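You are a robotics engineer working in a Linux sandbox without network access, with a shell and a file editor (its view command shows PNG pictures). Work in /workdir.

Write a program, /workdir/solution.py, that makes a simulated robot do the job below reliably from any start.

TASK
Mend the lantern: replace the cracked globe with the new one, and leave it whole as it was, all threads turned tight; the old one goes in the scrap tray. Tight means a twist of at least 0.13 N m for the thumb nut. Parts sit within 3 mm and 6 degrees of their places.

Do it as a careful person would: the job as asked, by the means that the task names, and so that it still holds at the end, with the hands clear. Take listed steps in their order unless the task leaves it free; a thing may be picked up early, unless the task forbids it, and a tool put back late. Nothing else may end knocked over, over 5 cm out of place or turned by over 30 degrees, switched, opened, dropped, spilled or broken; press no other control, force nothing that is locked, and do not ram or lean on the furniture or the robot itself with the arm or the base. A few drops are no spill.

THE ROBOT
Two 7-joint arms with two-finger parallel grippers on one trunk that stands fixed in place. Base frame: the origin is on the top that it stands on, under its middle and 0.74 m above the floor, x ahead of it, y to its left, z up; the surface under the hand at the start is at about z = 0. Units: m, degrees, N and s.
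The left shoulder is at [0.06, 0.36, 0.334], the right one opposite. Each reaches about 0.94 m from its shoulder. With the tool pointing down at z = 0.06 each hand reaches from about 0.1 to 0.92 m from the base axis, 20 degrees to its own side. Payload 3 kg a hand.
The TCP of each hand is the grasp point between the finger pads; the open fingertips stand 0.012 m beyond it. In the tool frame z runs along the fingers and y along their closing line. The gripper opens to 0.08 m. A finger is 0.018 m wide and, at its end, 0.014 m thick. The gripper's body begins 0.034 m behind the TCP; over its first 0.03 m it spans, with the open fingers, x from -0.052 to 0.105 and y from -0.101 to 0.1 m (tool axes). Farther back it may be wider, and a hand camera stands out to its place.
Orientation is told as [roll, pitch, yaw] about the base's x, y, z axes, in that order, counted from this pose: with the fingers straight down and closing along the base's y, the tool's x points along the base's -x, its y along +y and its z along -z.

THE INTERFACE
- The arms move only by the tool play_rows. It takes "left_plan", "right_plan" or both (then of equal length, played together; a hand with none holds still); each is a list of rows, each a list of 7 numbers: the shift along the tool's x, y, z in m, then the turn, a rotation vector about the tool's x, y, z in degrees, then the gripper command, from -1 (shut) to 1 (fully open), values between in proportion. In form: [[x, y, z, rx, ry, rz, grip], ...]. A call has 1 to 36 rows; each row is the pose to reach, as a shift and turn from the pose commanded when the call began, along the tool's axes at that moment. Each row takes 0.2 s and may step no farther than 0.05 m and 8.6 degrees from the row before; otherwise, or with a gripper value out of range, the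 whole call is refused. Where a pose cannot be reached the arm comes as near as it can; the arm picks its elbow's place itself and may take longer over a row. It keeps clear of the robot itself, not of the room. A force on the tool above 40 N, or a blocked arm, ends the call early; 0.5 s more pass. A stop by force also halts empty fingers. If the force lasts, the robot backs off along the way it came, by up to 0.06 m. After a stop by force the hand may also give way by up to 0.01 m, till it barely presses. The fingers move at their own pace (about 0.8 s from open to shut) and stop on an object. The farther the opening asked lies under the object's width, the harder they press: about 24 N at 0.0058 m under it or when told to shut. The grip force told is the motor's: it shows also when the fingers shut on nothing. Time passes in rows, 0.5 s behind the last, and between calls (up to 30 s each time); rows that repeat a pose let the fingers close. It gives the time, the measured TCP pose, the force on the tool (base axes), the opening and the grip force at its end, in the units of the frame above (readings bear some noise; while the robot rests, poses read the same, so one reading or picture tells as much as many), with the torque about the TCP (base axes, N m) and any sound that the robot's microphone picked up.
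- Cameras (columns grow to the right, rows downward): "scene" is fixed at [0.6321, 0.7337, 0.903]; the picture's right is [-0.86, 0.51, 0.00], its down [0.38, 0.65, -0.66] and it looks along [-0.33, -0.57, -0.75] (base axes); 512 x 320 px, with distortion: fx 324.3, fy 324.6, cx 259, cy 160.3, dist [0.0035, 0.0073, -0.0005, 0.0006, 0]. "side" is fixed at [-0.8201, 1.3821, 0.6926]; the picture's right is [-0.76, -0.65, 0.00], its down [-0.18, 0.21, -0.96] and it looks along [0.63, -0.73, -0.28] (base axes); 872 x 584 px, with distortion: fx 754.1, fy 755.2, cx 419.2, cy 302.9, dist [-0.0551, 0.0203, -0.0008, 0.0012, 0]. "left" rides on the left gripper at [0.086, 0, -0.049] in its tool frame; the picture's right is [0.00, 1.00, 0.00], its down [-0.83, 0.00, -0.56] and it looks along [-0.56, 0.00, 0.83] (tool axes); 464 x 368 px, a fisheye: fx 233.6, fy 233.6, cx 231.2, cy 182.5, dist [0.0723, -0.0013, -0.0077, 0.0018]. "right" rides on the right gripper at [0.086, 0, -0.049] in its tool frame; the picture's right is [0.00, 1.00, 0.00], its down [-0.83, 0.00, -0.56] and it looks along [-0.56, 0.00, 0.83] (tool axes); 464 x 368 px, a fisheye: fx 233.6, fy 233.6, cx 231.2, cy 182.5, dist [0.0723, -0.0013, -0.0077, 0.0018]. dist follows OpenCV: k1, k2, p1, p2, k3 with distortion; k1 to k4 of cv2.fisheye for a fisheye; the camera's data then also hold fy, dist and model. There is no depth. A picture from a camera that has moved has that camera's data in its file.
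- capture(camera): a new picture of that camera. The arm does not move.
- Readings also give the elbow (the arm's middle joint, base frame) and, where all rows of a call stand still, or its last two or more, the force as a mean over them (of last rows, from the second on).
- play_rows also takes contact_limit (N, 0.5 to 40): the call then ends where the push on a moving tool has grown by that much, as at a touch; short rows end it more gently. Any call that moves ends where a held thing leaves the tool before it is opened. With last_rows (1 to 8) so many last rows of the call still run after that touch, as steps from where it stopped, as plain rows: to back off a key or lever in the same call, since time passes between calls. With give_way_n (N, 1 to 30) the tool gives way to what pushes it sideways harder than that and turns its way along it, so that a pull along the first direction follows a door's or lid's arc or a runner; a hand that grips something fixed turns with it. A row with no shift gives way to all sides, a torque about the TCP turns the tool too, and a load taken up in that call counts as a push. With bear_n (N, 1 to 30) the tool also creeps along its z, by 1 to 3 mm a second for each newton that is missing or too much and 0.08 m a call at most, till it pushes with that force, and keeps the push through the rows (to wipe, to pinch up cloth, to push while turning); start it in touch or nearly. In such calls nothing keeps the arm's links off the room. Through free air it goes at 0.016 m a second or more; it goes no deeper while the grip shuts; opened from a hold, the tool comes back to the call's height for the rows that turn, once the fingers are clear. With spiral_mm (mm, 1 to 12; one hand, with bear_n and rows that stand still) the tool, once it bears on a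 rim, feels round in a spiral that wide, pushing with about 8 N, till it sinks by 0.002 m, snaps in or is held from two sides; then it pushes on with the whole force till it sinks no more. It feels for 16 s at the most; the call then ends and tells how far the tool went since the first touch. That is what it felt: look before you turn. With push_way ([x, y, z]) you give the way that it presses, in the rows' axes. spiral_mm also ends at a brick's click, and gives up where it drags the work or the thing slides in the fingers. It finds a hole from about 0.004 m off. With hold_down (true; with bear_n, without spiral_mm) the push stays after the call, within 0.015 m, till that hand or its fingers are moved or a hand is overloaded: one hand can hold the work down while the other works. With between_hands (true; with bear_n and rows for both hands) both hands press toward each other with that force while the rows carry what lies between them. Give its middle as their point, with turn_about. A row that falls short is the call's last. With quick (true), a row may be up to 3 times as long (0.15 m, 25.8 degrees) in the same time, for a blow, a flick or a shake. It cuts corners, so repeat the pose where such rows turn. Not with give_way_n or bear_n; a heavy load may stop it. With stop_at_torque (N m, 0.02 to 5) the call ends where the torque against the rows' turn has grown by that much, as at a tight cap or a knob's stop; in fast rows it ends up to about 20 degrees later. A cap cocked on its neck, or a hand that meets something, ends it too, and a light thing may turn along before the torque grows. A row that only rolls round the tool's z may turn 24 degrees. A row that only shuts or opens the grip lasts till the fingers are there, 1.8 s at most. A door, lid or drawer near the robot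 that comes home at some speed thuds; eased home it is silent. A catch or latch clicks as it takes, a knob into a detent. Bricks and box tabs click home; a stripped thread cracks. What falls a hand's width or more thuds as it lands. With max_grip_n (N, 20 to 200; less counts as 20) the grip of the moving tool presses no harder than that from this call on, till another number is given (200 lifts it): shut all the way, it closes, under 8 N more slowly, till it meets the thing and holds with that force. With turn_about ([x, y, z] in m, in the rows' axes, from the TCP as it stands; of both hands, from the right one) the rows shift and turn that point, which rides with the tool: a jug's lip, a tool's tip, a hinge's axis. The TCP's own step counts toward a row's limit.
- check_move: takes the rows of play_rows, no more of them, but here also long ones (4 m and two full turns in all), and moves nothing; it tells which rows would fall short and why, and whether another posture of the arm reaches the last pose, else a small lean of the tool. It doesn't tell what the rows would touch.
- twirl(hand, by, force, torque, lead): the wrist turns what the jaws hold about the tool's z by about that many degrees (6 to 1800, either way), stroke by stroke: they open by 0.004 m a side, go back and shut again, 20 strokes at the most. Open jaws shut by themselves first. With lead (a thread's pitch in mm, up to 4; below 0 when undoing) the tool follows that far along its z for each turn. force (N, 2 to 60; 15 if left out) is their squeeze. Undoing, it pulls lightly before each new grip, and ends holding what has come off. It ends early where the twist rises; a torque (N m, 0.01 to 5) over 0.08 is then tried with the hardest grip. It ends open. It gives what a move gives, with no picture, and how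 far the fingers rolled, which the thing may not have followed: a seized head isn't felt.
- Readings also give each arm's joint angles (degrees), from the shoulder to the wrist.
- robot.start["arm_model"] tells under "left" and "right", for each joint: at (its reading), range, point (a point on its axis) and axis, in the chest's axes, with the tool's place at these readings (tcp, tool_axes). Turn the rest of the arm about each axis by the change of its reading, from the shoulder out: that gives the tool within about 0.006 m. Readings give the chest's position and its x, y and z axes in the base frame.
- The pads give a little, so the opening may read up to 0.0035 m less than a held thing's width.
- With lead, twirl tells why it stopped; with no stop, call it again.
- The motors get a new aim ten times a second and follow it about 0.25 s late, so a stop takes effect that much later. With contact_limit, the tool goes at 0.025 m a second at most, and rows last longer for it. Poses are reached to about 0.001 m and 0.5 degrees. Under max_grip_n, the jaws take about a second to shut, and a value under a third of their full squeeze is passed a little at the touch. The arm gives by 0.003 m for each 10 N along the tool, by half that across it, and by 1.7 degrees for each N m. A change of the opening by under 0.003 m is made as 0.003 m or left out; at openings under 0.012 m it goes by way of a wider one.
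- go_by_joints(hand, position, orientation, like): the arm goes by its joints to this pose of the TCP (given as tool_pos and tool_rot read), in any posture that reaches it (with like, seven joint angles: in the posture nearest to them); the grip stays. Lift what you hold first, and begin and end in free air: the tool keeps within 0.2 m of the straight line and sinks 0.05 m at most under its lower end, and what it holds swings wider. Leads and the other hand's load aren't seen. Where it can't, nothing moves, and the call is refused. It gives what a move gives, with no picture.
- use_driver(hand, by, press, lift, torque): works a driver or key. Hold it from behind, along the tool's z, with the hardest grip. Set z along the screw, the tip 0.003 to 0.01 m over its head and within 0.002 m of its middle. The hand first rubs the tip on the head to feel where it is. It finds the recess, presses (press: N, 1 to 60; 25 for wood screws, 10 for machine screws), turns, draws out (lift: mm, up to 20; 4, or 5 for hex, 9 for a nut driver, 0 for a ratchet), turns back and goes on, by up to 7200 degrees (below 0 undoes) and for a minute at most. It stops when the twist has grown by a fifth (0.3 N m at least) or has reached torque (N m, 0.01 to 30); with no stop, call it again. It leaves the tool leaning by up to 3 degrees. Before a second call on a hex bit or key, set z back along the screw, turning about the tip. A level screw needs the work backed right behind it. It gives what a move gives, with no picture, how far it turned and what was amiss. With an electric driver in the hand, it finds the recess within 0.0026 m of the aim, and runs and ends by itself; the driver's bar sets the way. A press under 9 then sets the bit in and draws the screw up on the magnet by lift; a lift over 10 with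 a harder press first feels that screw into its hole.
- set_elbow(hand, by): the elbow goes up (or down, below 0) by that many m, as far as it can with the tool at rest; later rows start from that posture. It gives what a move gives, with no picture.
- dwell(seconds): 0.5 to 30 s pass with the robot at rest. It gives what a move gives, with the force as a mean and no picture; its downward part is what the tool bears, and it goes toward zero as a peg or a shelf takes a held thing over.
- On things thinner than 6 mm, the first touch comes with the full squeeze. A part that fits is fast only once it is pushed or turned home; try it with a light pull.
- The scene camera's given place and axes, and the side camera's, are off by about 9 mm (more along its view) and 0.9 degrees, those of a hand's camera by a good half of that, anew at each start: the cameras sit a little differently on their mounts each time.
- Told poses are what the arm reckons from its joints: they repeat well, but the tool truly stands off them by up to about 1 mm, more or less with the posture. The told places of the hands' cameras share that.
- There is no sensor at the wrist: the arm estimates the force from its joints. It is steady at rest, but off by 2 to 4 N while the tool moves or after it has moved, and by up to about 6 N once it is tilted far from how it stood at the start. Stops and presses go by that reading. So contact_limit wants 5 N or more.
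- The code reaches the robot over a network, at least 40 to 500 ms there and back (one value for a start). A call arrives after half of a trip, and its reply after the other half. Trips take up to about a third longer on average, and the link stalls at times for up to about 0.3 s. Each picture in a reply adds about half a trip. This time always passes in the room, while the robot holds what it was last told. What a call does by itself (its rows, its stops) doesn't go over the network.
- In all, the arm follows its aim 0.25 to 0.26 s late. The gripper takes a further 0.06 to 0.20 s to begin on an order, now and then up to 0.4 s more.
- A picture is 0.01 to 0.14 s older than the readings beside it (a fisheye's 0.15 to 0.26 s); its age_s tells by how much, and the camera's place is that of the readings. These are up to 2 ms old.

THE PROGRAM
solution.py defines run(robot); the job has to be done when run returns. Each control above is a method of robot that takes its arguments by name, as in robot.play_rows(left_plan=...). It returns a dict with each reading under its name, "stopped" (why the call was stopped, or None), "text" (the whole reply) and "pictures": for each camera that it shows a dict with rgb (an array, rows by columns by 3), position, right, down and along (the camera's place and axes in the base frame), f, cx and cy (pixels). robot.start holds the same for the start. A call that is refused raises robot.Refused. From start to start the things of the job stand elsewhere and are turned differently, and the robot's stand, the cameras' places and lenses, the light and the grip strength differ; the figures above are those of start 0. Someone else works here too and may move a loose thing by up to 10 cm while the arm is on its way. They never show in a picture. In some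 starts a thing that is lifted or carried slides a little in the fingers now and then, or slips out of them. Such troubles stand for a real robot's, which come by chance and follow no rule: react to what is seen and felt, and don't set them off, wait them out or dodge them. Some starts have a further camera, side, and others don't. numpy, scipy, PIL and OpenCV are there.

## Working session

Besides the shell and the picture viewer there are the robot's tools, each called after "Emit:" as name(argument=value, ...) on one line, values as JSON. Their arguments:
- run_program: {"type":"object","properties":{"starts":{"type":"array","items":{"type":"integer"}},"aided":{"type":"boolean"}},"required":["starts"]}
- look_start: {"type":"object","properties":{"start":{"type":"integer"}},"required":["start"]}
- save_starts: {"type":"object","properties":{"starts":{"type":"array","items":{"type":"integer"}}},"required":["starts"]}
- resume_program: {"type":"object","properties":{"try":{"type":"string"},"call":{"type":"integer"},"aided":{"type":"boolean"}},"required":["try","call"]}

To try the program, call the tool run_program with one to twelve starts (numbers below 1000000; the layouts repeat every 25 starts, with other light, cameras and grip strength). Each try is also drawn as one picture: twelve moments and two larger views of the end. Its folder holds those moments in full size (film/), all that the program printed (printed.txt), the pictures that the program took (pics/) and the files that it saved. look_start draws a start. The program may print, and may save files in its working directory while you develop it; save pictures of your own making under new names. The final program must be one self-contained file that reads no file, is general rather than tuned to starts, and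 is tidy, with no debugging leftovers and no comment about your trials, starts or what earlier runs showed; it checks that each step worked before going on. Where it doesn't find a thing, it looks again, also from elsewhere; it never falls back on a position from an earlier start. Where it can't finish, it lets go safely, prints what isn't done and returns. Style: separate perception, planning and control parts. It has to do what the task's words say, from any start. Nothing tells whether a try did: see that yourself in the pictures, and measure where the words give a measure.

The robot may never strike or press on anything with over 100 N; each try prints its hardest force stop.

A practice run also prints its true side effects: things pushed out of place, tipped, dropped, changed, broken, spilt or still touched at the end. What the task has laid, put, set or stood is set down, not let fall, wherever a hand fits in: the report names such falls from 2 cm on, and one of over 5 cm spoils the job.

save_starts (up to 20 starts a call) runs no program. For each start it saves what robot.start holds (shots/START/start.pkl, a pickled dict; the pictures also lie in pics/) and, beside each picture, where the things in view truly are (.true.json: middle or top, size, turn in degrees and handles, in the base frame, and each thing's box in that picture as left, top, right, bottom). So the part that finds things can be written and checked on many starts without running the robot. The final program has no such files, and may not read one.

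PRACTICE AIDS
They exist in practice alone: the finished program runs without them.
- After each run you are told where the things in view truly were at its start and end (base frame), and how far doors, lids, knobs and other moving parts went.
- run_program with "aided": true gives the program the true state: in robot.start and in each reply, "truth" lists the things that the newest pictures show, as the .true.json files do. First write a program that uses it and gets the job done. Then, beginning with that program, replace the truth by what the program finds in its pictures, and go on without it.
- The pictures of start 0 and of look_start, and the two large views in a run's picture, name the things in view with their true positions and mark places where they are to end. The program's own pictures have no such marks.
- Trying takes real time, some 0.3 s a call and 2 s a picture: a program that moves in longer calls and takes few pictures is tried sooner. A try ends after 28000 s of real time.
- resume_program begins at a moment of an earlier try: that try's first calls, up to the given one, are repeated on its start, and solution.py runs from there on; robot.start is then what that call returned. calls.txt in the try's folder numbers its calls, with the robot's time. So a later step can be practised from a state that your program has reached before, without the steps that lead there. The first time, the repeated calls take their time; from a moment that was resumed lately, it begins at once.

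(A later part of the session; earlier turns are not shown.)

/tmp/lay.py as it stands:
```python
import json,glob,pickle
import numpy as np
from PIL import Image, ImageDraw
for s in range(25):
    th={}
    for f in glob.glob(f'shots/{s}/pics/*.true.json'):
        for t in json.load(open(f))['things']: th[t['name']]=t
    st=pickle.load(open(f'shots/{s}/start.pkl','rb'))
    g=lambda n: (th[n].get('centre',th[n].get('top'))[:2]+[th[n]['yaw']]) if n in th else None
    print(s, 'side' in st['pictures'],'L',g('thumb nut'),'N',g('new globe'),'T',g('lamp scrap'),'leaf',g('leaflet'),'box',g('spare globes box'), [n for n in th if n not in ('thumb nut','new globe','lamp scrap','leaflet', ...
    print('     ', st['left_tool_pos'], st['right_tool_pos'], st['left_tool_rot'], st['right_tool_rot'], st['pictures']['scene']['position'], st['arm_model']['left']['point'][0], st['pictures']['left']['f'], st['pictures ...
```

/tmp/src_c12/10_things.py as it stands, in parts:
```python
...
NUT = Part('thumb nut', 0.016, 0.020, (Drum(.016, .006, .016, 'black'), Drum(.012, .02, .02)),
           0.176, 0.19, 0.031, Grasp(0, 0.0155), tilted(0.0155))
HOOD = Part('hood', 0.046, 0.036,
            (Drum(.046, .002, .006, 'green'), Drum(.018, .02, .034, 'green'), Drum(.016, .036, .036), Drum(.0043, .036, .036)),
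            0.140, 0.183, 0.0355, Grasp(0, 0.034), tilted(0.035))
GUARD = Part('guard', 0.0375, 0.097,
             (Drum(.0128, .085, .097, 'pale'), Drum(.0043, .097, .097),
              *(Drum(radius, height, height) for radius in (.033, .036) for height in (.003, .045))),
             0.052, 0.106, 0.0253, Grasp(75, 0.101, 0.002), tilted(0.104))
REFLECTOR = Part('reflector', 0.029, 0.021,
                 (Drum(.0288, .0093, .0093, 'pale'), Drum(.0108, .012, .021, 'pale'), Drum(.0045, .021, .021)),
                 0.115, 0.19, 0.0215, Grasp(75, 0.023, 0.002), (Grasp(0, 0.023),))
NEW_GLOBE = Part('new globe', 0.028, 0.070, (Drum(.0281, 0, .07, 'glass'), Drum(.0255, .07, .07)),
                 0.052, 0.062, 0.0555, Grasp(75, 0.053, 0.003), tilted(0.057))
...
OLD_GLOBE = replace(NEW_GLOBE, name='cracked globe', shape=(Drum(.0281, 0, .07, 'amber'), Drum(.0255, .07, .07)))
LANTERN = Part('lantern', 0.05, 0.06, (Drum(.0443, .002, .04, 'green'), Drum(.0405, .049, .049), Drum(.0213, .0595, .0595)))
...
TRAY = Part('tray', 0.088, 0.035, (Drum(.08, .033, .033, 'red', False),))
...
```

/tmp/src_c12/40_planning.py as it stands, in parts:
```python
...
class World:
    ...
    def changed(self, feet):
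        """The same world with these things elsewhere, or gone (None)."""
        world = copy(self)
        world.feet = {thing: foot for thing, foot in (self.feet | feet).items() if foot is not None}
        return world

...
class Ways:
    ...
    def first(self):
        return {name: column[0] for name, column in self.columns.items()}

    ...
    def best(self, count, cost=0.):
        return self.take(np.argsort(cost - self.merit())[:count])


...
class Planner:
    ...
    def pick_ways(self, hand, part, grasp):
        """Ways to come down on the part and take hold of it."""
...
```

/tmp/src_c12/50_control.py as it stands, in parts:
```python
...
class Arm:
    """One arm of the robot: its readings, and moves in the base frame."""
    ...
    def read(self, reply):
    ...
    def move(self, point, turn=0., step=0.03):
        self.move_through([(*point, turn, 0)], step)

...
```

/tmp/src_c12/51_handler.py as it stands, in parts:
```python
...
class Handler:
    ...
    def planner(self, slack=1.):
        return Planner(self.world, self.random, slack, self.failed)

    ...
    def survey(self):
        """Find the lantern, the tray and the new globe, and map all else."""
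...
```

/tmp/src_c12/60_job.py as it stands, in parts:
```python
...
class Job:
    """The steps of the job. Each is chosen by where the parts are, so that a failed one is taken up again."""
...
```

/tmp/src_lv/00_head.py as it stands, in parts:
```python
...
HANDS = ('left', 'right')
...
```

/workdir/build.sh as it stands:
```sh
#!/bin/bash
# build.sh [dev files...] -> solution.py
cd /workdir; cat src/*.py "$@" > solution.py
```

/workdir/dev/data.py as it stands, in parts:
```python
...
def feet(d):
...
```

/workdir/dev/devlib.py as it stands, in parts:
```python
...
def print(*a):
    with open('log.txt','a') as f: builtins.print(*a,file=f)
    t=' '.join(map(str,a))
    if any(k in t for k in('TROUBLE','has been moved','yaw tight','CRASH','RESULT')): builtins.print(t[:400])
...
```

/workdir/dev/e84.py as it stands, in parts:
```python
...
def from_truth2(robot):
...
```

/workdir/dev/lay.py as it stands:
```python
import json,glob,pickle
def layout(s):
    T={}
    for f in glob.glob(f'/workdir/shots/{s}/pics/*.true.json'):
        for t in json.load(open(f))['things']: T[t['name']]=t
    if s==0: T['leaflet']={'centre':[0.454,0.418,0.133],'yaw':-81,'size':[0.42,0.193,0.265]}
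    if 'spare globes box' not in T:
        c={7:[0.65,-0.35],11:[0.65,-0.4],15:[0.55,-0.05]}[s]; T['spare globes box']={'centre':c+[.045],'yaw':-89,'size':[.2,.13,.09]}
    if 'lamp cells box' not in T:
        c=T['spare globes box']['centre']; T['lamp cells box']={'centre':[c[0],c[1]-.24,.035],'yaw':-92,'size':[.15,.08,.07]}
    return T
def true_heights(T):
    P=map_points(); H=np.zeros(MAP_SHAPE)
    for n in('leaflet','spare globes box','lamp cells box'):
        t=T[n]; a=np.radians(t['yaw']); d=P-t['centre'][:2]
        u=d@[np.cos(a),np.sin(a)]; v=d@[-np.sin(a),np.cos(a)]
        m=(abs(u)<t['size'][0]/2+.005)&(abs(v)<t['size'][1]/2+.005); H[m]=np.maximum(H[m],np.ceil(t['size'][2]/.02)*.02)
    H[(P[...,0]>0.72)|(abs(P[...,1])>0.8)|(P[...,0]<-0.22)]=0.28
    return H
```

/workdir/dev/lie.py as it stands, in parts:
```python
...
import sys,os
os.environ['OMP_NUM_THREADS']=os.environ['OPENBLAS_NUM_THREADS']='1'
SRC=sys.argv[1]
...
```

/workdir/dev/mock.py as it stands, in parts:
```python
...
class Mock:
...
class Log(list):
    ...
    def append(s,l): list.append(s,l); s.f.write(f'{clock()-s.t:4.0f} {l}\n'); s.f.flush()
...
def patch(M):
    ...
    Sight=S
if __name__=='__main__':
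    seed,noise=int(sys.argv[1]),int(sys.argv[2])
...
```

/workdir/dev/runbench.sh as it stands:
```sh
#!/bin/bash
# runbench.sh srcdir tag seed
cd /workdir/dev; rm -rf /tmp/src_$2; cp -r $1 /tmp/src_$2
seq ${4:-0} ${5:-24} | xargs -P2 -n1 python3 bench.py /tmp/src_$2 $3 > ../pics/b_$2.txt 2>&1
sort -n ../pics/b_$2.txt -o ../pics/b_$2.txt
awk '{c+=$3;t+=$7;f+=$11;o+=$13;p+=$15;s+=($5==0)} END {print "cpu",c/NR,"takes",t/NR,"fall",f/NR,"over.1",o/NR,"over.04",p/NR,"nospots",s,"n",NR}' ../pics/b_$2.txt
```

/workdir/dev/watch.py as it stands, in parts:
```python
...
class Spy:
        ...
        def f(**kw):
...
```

```bash
cd /workdir; sed -n 34,70p dev/mock.py | cut -c1-260
```

```text
        return r
    def capture(s,camera): return {'pictures':{camera:{'hand':camera}}}
    def go_by_joints(s,hand,position,orientation,like): s.q[hand]=np.array(like); s.cmd[hand]=tool_pose(hand,s.q[hand]); s.t+=2; return s.reply()
    def floor(s,p,f):
        near=lambda q:q not in s.held and np.hypot(*(f-s.feet[q])[:2])<.007
        if near(LANTERN): return p.seat+(p is NUT)*LEAD*np.clip(s.undone,0,THREAD)
        if p is REFLECTOR and near(OLD_GLOBE): return .063
        return TRAY_FLOOR*(np.hypot(*(f-s.feet[TRAY])[:2])<.04)
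    def play_rows(s,left_plan=None,right_plan=None,contact_limit=None,**k):
        h='left' if left_plan else 'right'; o,A=s.cmd[h]; s.t+=.6; last=np.zeros(7); assert 0<len(left_plan or right_plan)<37
        for r in np.array(left_plan or right_plan):
            s.t+=.2; p=o+A@r[:3]; B=A@Rotation.from_rotvec(r[3:6],degrees=True).as_matrix(); B0=s.cmd[h][1]
            d=Rotation.from_matrix(B0.T@B).as_rotvec(degrees=True); assert np.linalg.norm(p-s.cmd[h][0])<.0501 and (np.linalg.norm(d)<8.6 or abs(d[2])<24 and np.linalg.norm(d[:2])<.01 and np.linalg.norm(p-s.cmd[h][0])<1e-5),(r,d)
            want=(r[6]+1)*.04; stop=None
            if s.held and want>.01:
                q=next(iter(s.held)); dz=s.floor(q,s.feet[q])-s.feet[q][2]
                if dz<-.003: print('   [drop]',q.name,dz)
                for x in s.held: s.feet[x]=s.feet[x]+dz*UP
                s.held={}; s.tz=0
            if not s.held:
                s.op[h]=want
                for q,f in s.feet.items():
                    if want<.01 and q.fit and np.hypot(*(p-f)[:2])<.006 and any(abs(p[2]-f[2]-g.height)<.002 for g in (q.fit,)+q.loose) and not(q is OLD_GLOBE and np.hypot(*(s.feet[GUARD]-f)[:2])<.01):
                        s.held={x:s.feet[x]-p for x in [q]+[REFLECTOR]*bool(q is OLD_GLOBE and np.hypot(*(s.feet[REFLECTOR]-f)[:2])<.01)}; s.op[h]=q.width; s.z0=f[2]; break
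            if s.held:
                q=next(iter(s.held)); f=p+s.held[q]; fl=s.floor(q,f)
                if q is NUT and fl>.1 and f[2]<.185: s.undone=min(THREAD,s.undone-d[2]); s.tz=.012*min(max(-s.undone,0),20)*np.sign(d[2]) if abs(d[2])>.1 else s.tz
                if f[2]<fl-1e-4 and contact_limit: p=p+(fl-f[2])*UP; stop='touch'
                for x,e in s.held.items(): s.feet[x]=p+e
                if s.noise and not s.slipped and f[2]>s.z0+.03 and s.rng.random()<.01:
                    s.slipped=True; print('   [slip]',q.name)
                    for x,e in s.held.items(): s.feet[x]=p+e+(fl-f[2])*UP
                    s.held={}; s.op[h]=0; stop='the held thing left the tool'
            j,miss,_=solve_ik(h,s.q[h][None],p[None],B[None],6); s.q[h]=j[0]; s.cmd[h]=(p,B)
            if miss[0]>.003: print('   [short]',miss)
            if stop: return s.reply(stop)
        return s.reply()
```

```bash
cd /workdir; sed -i 's/if s.held and want>.01:/if s.held and want>next(iter(s.held)).width:/; s/if want<.01 and q.fit and/if (want<.01 or q is OLD_GLOBE and want<.05) and q.fit and/' dev/mock.py; (dev/runbench.sh /workdir/src c12 0 > pics/b_c12.sum 2>&1 &) ; sleep 570; cut -c1-230 pics/b_c12.txt; sort -n pics/b_lv.txt | cut -c1-130
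```

```text
0 cpu 105 spots 5 takes 10 rows 131 fall 13.51 over.1 69 over.04 99 edge 0.22 far 0.29 T8 H7 G7 C7 N8 R8 C0 G8 H8 T8  The lantern is mended.  []
1 cpu 111 spots 5 takes 11 rows 148 fall 15.86 over.1 82 over.04 114 edge 0.20 far 0.27 N14 T7 H7 G7 C7 N8 R8 C0 G8 H8 T8  The lantern is mended.  []
2 cpu 86 spots 5 takes 10 rows 163 fall 17.88 over.1 87 over.04 148 edge 0.19 far 0.54 T7 H7 G6 C7 N8 R8 C21 G7 H8 T8  The lantern is mended.  []
3 cpu 144 spots 5 takes 11 rows 158 fall 19.26 over.1 94 over.04 145 edge 0.21 far 0.44 N0 T7 H7 G18 C7 N8 R8 C0 G19 H8 T12  The lantern is mended.  []
4 cpu 108 spots 5 takes 10 rows 148 fall 14.34 over.1 67 over.04 129 edge 0.18 far 0.37 T7 H7 G6 C7 N8 R8 C0 G8 H8 T8  The lantern is mended.  []
5 cpu 103 spots 5 takes 10 rows 138 fall 13.60 over.1 66 over.04 125 edge 0.20 far 0.61 T6 H7 G7 C7 N8 R8 C0 G8 H8 T7  The lantern is mended.  []
6 cpu 116 spots 5 takes 11 rows 136 fall 15.83 over.1 83 over.04 113 edge 0.26 far 0.31 N15 T7 H7 G7 C7 N8 R8 C0 G8 H8 T8  The lantern is mended.  []
7 cpu 84 spots 5 takes 10 rows 150 fall 13.74 over.1 68 over.04 105 edge 0.23 far 0.42 T7 H7 G7 C7 N8 R8 C0 G8 H8 T8  The lantern is mended.  []
8 cpu 146 spots 5 takes 10 rows 166 fall 19.14 over.1 108 over.04 155 edge 0.23 far 0.58 T13 H7 G15 C7 N8 R8 C0 G16 H20 T14  The lantern is mended.  []
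0 cpu 87 spots 5 takes 10 rows 132 fall 13.42 over.1 67 over.04 101 edge 0.22 far 0.29 T7 H7 G7 C7 N8 R8 C0 G7 H8 T8  The lantern 
1 cpu 96 spots 5 takes 11 rows 139 fall 15.77 over.1 82 over.04 114 edge 0.20 far 0.27 N14 T7 H7 G7 C7 N8 R8 C0 G8 H8 T8  The lant
2 cpu 77 spots 5 takes 10 rows 166 fall 18.36 over.1 88 over.04 151 edge 0.19 far 0.54 T7 H7 G7 C7 N8 R8 C21 G7 H8 T8  The lantern
3 cpu 79 spots 5 takes 10 rows 149 fall 14.53 over.1 67 over.04 123 edge 0.24 far 0.42 T7 H7 G7 C7 N8 R8 C0 G7 H8 T8  The lantern 
4 cpu 91 spots 5 takes 10 rows 143 fall 14.28 over.1 67 over.04 130 edge 0.18 far 0.41 T7 H7 G6 C7 N8 R8 C0 G8 H8 T8  The lantern 
5 cpu 84 spots 5 takes 10 rows 145 fall 14.32 over.1 72 over.04 135 edge 0.23 far 0.48 T12 H7 G7 C7 N8 R8 C0 G8 H8 T7  The lantern
6 cpu 99 spots 5 takes 11 rows 163 fall 17.71 over.1 95 over.04 133 edge 0.14 far 0.46 N15 T7 H7 G7 C7 N8 R8 C13 G7 H8 T8  The lan
7 cpu 79 spots 5 takes 10 rows 136 fall 13.37 over.1 66 over.04 112 edge 0.23 far 0.45 T7 H7 G6 C7 N8 R8 C0 G7 H8 T8  The lantern 
8 cpu 142 spots 5 takes 10 rows 170 fall 18.38 over.1 81 over.04 165 edge 0.22 far 0.58 T14 H7 G6 C7 N8 R8 C0 G8 H8 T15  The lante
9 cpu 236 spots 0 takes 10 rows 171 fall 15.82 over.1 68 over.04 136 edge 0.24 far 0.49 T7 H7 G7 C7 N8 R8 C0 G8 H8 T8  The lantern
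10 cpu 79 spots 5 takes 10 rows 122 fall 12.71 over.1 68 over.04 91 edge 0.17 far 0.44 T7 H7 G7 C7 N8 R8 C0 G8 H8 T8  The lantern 
11 cpu 62 spots 5 takes 10 rows 140 fall 14.06 over.1 71 over.04 119 edge 0.24 far 0.39 T7 H7 G6 C7 N8 R12 C0 G8 H8 T8  The lanter
12 cpu 81 spots 5 takes 10 rows 141 fall 13.46 over.1 68 over.04 100 edge 0.28 far 0.41 T7 H7 G7 C7 N8 R8 C0 G8 H8 T8  The lantern
13 cpu 194 spots 0 takes 11 rows 154 fall 15.59 over.1 75 over.04 131 edge 0.20 far 0.43 T7 H7 G6 C7 N0 N8 R8 C8 G8 H8 T8  The lan
14 cpu 75 spots 5 takes 10 rows 146 fall 13.80 over.1 66 over.04 119 edge 0.23 far 0.50 T6 H7 G7 C7 N8 R8 C0 G8 H8 T7  The lantern
15 cpu 124 spots 5 takes 10 rows 184 fall 15.19 over.1 68 over.04 122 edge 0.25 far 0.54 T7 H7 G7 C7 N8 R8 C0 G8 H8 T8  The lanter
16 cpu 69 spots 5 takes 10 rows 130 fall 13.73 over.1 68 over.04 106 edge 0.25 far 0.43 T7 H7 G7 C7 N8 R8 C0 G8 H8 T8  The lantern
17 cpu 97 spots 5 takes 10 rows 119 fall 13.15 over.1 67 over.04 99 edge 0.23 far 0.31 T7 H7 G6 C7 N8 R8 C0 G8 H8 T8  The lantern 
18 cpu 91 spots 5 takes 11 rows 187 fall 19.39 over.1 93 over.04 173 edge 0.12 far 0.65 N14 T7 H13 G6 C7 N8 R8 C0 G8 H14 T8  The l
19 cpu 81 spots 5 takes 10 rows 152 fall 13.25 over.1 67 over.04 94 edge 0.15 far 0.41 T7 H7 G7 C7 N7 R8 C0 G8 H8 T8  The lantern 
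20 cpu 65 spots 5 takes 10 rows 124 fall 13.11 over.1 66 over.04 106 edge 0.25 far 0.37 T7 H7 G6 C7 N8 R8 C0 G7 H8 T8  The lantern
21 cpu 72 spots 5 takes 10 rows 135 fall 13.62 over.1 66 over.04 117 edge 0.22 far 0.53 T7 H7 G6 C7 N8 R8 C0 G7 H8 T8  The lantern
22 cpu 79 spots 5 takes 11 rows 166 fall 19.55 over.1 102 over.04 138 edge 0.25 far 0.49 N14 T7 H7 G6 C7 N8 R10 C19 G8 H8 T8  The 
23 cpu 93 spots 5 takes 10 rows 138 fall 15.02 over.1 78 over.04 104 edge 0.24 far 0.54 T7 H17 G7 C7 N8 R8 C0 G8 H8 T8  The lanter
24 cpu 88 spots 5 takes 11 rows 149 fall 15.00 over.1 70 over.04 140 edge 0.11 far 0.56 N0 T9 H7 G6 C7 N8 R8 C0 G7 H8 T10  The lan
```

```bash
cd /workdir; sleep 575; tail -n +10 pics/b_c12.txt | cut -c1-230
```

```text
10 cpu 91 spots 5 takes 10 rows 128 fall 12.77 over.1 68 over.04 91 edge 0.17 far 0.44 T7 H7 G7 C7 N8 R8 C0 G8 H8 T8  The lantern is mended.  []
9 cpu 254 spots 0 takes 10 rows 160 fall 15.98 over.1 76 over.04 150 edge 0.24 far 0.49 T7 H7 G6 C7 N8 R18 C0 G7 H8 T8  The lantern is mended.  []
11 cpu 73 spots 5 takes 10 rows 140 fall 14.06 over.1 71 over.04 119 edge 0.24 far 0.39 T7 H7 G6 C7 N8 R12 C0 G8 H8 T8  The lantern is mended.  []
12 cpu 92 spots 5 takes 10 rows 148 fall 13.08 over.1 68 over.04 93 edge 0.26 far 0.43 T7 H7 G7 C7 N8 R8 C0 G8 H8 T8  The lantern is mended.  []
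14 cpu 90 spots 5 takes 10 rows 152 fall 14.69 over.1 68 over.04 139 edge 0.23 far 0.50 T7 H7 G7 C7 N8 R8 C0 G8 H8 T8  The lantern is mended.  []
13 cpu 218 spots 0 takes 11 rows 159 fall 15.41 over.1 75 over.04 136 edge 0.14 far 0.43 T7 H7 G6 C7 N0 N8 R16 C0 G8 H8 T8  The lantern is mended.  []
16 cpu 83 spots 5 takes 10 rows 130 fall 13.73 over.1 68 over.04 106 edge 0.25 far 0.41 T7 H7 G7 C7 N8 R8 C0 G8 H8 T8  The lantern is mended.  []
15 cpu 219 spots 5 takes 11 rows 146 fall 18.22 over.1 96 over.04 130 edge 0.18 far 0.62 N0 T7 H19 G7 C7 N8 R13 C0 G7 H20 T8  The lantern is mended.  []
```

```bash
cd /workdir; for i in $(seq 57); do [ -s pics/b_c12.sum ] && break; sleep 10; done; cat pics/b_c12.sum; tail -n 9 pics/b_c12.txt | cut -c1-230
```

```text
cpu 116.8 takes 10.28 fall 15.1744 over.1 76.68 over.04 121.68 nospots 3 n 25
16 cpu 83 spots 5 takes 10 rows 130 fall 13.73 over.1 68 over.04 106 edge 0.25 far 0.41 T7 H7 G7 C7 N8 R8 C0 G8 H8 T8  The lantern is mended.  []
17 cpu 118 spots 5 takes 10 rows 118 fall 13.08 over.1 67 over.04 98 edge 0.23 far 0.31 T7 H7 G6 C7 N8 R8 C0 G8 H8 T8  The lantern is mended.  []
18 cpu 109 spots 5 takes 11 rows 190 fall 19.42 over.1 93 over.04 173 edge 0.12 far 0.65 N14 T7 H13 G6 C7 N8 R8 C0 G8 H14 T8  The lantern is mended.  []
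19 cpu 96 spots 5 takes 10 rows 138 fall 13.19 over.1 76 over.04 92 edge 0.18 far 0.43 T7 H14 G7 C7 N7 R10 C0 G8 H8 T8  The lantern is mended.  []
20 cpu 81 spots 5 takes 10 rows 127 fall 12.82 over.1 68 over.04 92 edge 0.25 far 0.37 T7 H7 G7 C7 N8 R8 C0 G8 H8 T8  The lantern is mended.  []
21 cpu 85 spots 5 takes 10 rows 143 fall 13.54 over.1 68 over.04 107 edge 0.22 far 0.62 T7 H7 G7 C7 N8 R8 C0 G8 H8 T8  The lantern is mended.  []
22 cpu 98 spots 0 takes 10 rows 131 fall 17.33 over.1 96 over.04 114 edge 0.33 far 0.57 T7 H7 G7 C7 N10 R12 C22 G8 H8 T8  The lantern is mended.  ['there is no way to move the new globe', 'there is no way to move the new globe']
23 cpu 107 spots 5 takes 10 rows 145 fall 14.25 over.1 68 over.04 132 edge 0.24 far 0.41 T7 H7 G7 C7 N8 R8 C0 G8 H8 T8  The lantern is mended.  []
24 cpu 103 spots 5 takes 11 rows 149 fall 14.63 over.1 67 over.04 137 edge 0.28 far 0.40 N0 T7 H7 G6 C7 N8 R8 C0 G8 H8 T8  The lantern is mended.  []
```

```bash
cd /workdir/dev; cat ../pics/bl_22.txt; cat > g5.py <<'E'
import sys,os
os.environ['OMP_NUM_THREADS']=os.environ['OPENBLAS_NUM_THREADS']='1'
exec(open('mock.py').read().split("if __name__")[0])
bare_share=lambda v,f:None
n=int(sys.argv[1]); M=Mock(n,np.random.default_rng(n),0); patch(M); job=Job(M); H=job.handler; H.survey(); W=H.world
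print({p.name:f.round(3).tolist() for p,f in W.feet.items() if p in(LANTERN,NEW_GLOBE,TRAY)})
for FOOT_RADIUS in (.05,.101):
  for sl in (1,.5,.25):
    o=[]
    for g in NEW_GLOBE.loose+(NEW_GLOBE.fit,):
        for h in HANDS:
            w=H.planner(sl).pick_ways(h,NEW_GLOBE,g)
            if len(w): b=w.best(1).first(); o.append((g.tilt,h[0],len(w),int(b['first']),round(float(b['room'])*1000)))
    print(FOOT_RADIUS,sl,o)
E
python3 g5.py 22
```

```text
find the things and mend the lantern
undo the thumb nut
take off the thumb nut
take off the hood
take off the guard
take off the cracked globe
put on the new globe
  there is no way to move the new globe
put on the new globe
  there is no way to move the new globe
put on the new globe
put on the reflector
put the cracked globe in the tray
put on the guard
put on the hood
put on the thumb nut
tighten the thumb nut
The lantern is mended.{'lantern': [0.239, 0.215, 0.0], 'tray': [0.168, -0.078, 0.0], 'new globe': [0.077, 0.229, 0.0]}
0.05 1 []
0.05 0.5 []
0.05 0.25 []
0.101 1 []
0.101 0.5 []
0.101 0.25 []
```

```bash
cd /workdir/dev; cat ../runs/067_start1022/printed.txt; grep -v "^ *[0-9]* *[0-9]*     " ../runs/061_start422/log.txt | cut -c1-100 | head -20; cat >> g5.py <<'E'
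H.world=W=W.changed({p:None for p in (NUT,HOOD,GUARD,OLD_GLOBE,REFLECTOR)})
for FOOT_RADIUS in (.05,.096,.101):
  for sl,cut in ((1,0),(.5,0),(.25,0),(.25,.012),(.25,.024),(.5,.024),(1,.024),(.25,.036)):
    o=[]; W.cramped={NEW_GLOBE:cut}
    for g in NEW_GLOBE.loose+(NEW_GLOBE.fit,):
        for h in HANDS:
            w=H.planner(sl).pick_ways(h,NEW_GLOBE,g)
            if len(w): b=w.best(1).first(); o.append((g.tilt,h[0],len(w),int(b['first']),round(float(b['room'])*1000)))
    print(FOOT_RADIUS,sl,cut,o)
E
python3 g5.py 22 | tail -24
```

```text
find the things and mend the lantern
undo the thumb nut
take off the thumb nut
take off the hood
take off the guard
take off the cracked globe
put on the new globe
  there is no way to move the new globe
put on the new globe
put on the reflector
put the cracked globe in the tray
put on the guard
put on the hood
put on the thumb nut
tighten the thumb nut
  the thumb nut took a twist of 0.24 N m
The lantern is mended.
  47    103   the fingers met something on their way to the new globe
  48    111 move the new globe aside
  55    122   the fingers met something on their way to the new globe
  56    129 move the new globe aside
  74    160 undo the thumb nut
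 260    395 take off the thumb nut
 278    426 take off the hood
 295    457 take off the guard
 315    502 take off the cracked globe
 336    539 put on the new globe
 359    583 put on the reflector
 386    623 put the cracked globe in the tray
 412    666 put on the guard
 435    706 put on the hood
 463    757 put on the thumb nut
 482    786 tighten the thumb nut
 737   1087   the thumb nut took a twist of 0.20 N m
 745   1099 The lantern is mended.
0.05 1 0 []
0.05 0.5 0 []
0.05 0.25 0 []
0.05 0.25 0.012 [(75, 'l', 29, 105, 12), (75, 'r', 15, 112, 4)]
0.05 0.25 0.024 [(75, 'l', 74, 105, 24), (75, 'r', 45, 112, 16)]
0.05 0.5 0.024 [(75, 'l', 74, 105, 24), (75, 'r', 47, 112, 16)]
0.05 1 0.024 [(75, 'l', 29, 105, 24), (75, 'r', 9, 112, 16)]
0.05 0.25 0.036 [(75, 'l', 121, 105, 35), (75, 'r', 95, 112, 28)]
0.096 1 0 []
0.096 0.5 0 []
0.096 0.25 0 []
0.096 0.25 0.012 [(75, 'l', 19, 105, 12), (75, 'r', 15, 112, 4)]
0.096 0.25 0.024 [(75, 'l', 42, 105, 24), (75, 'r', 31, 112, 16)]
0.096 0.5 0.024 [(75, 'l', 45, 105, 24), (75, 'r', 24, 105, 24)]
0.096 1 0.024 [(75, 'l', 15, 105, 24), (75, 'r', 17, 112, 16)]
0.096 0.25 0.036 [(75, 'l', 46, 105, 26), (75, 'r', 28, 112, 20)]
0.101 1 0 []
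0.101 0.5 0 []
0.101 0.25 0 []
0.101 0.25 0.012 [(75, 'l', 18, 105, 12), (75, 'r', 17, 112, 4)]
0.101 0.25 0.024 [(75, 'l', 37, 105, 21), (75, 'r', 20, 112, 15)]
0.101 0.5 0.024 [(75, 'l', 30, 105, 21), (75, 'r', 25, 112, 15)]
0.101 1 0.024 [(75, 'l', 21, 105, 21), (75, 'r', 9, 112, 15)]
0.101 0.25 0.036 [(75, 'l', 35, 97, 23), (75, 'r', 22, 112, 15)]
```

```bash
cd /workdir; (sed -n '/^# harness: take up/,$p' dev/e84.py; cat <<'E'
def run(robot):
    global SPY
    SPY=Spy(robot); a=Arm(SPY,'right'); a.tilt=75.; a.move(np.r_[a.point[:2],.16]); a.move(a.point+[.02,.05,.2]); last=SPY.last
    class R:
        Refused=robot.Refused; start=last
        def __getattr__(s,n): return getattr(robot,n)
    J,H=from_truth2(R()); J.tries[REFLECTOR]=3
    steps=J.steps_left; J.steps_left=lambda:[s for s in steps() if not any(w in s[0] for w in ('guard','hood','nut'))]
    J.run(); builtins.print(''.join(l for l in open('log.txt') if 'find' not in l and 'truth' not in l)[-2200:])
E
) > dev/e97.py; ./build.sh dev/watch.py dev/e97.py
```

```text
(no output)
```

Emit:
resume_program(try="098_start1063", call=393, aided=true)

```text
start 1063: the program ran to its end; ended at 895 s after 85 calls; force stops 0; side effects: none; picture: runs/102_start1063/film.png
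truly, at the start (base frame, m): lantern base middle [0.124, 0.085, 0.095], turned -126.0 degrees; new globe middle [0.211, 0.202, 0.035], turned -70.0 degrees; lantern reflector middle [0.126, 0.087, 0.126], turned -126.0 degrees; wire guard middle [0.126, 0.087, 0.101], turned -126.0 degrees; lantern hood middle [0.126, 0.087, 0.158], turned -126.0 degrees; thumb nut middle [0.126, 0.087, 0.186], turned -126.0 degrees; cracked globe middle [0.126, 0.087, 0.087], turned -126.0 degrees; lamp scrap top [0.17, -0.106, 0.004], turned -65.0 degrees; leaflet middle [0.409, 0.421, 0.133], turned -83.0 degrees; spare globes box middle [0.55, 0.0, 0.045], turned -89.0 degrees; lamp cells box middle [0.55, -0.24, 0.035], turned -92.0 degrees
truly, at the end (base frame, m): lantern base middle [0.125, 0.092, 0.095], turned -90.0 degrees; new globe middle [0.124, 0.095, 0.087], turned -40.0 degrees; lantern reflector middle [0.125, 0.095, 0.126], turned 166.0 degrees; wire guard middle [0.33, -0.182, 0.048], turned -14.0 degrees; lantern hood middle [0.361, 0.0, 0.018], turned -88.0 degrees; thumb nut middle [0.271, 0.059, 0.01], turned 134.0 degrees; cracked globe middle [0.167, -0.109, 0.039], turned -120.0 degrees; lamp scrap top [0.17, -0.106, 0.004], turned -65.0 degrees
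27   there is no way to move the reflector
83 The lantern is mended.
  27    775     {'cracked globe': ([0.18, -0.27, 0.0], 0), 'reflector': ([0.18, -0.27, 0.06], 0), 'guard': ([0.33, -0.18, -0.0], 0), 'hood': ([0.36, 0.0, 0.0], 0), 'thumb nut': ([0.27, 0.06, 0.0], 0), 'new globe': ([0.13, 0.1, 0.05], 0)}
  27    775 put on the reflector
  27    775   there is no way to move the reflector
  27    775      recovered; missing [] load None
  27    775 put on the reflector
  34    809      left tilt 75 hd 240.0 goal [0.12 0.1  0.12] merit -3.2
  46    829       shut reflector 20.4
  46    829      carry height 0.03 turn -90.0 goal [0.124 0.094 0.115]
  53    843       [stop] play_rows stopped in row 9 (left hand): the force on the tool changed by as much as was asked; the commanded pose now li
  53    845       sink gap 0.1 off [1.1, 0.3, 0.1] force [-1.2  2.2  0.3]
  57    850 put the cracked globe in the tray
  63    858      left tilt -25 hd 45.0 goal [ 0.17 -0.11  0.  ] merit 1.2
  72    875       shut cracked globe 55.6
  72    875      carry height 0.053 turn -15.0 goal [ 0.166 -0.11   0.004]
  75    880       [stop] play_rows stopped in row 9 (left hand): the force on the tool changed by as much as was asked; the commanded pose now li
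  75    882       sink gap 0.2 off [-0.4, -0.3, 0.2] force [-0.7  1.4  0.1]
  83    894 The lantern is mended.
```

```bash
cd /workdir/dev; sed 's/job=Job(M); H=job.handler;/job=Job(M); H=job.handler; job.tries.update({REFLECTOR:3,GUARD:3,NUT:3});/' bench.py > bench2.py; (python3 bench2.py /workdir/src 0 11 & python3 bench2.py /workdir/src 0 14; wait) | cut -c1-260; grep -c reflector ../pics/bl_11.txt
```

```text
11 cpu 127 spots 5 takes 13 rows 157 fall 14.70 over.1 73 over.04 126 edge 0.18 far 0.45 T7 H7 G6 C7 N8 C0 R14 C0 G0 G8 H8 T0 T8  The lantern is mended.  []
14 cpu 131 spots 5 takes 13 rows 179 fall 15.21 over.1 67 over.04 150 edge 0.23 far 0.50 T7 H7 G7 C7 N8 C0 R8 C0 G0 G7 H8 T0 T8  The lantern is mended.  []
2
```

```bash
cd /workdir; ./build.sh; awk 'length>130' src/*.py; python3 -c "import solution"; cp solution.py old/solution_ctx12_b.py; rm -r old/src_ctx12; cp -r src old/src_ctx12; tail -3 solution.py
```

```text
def run(robot):
    Job(robot).run()
```

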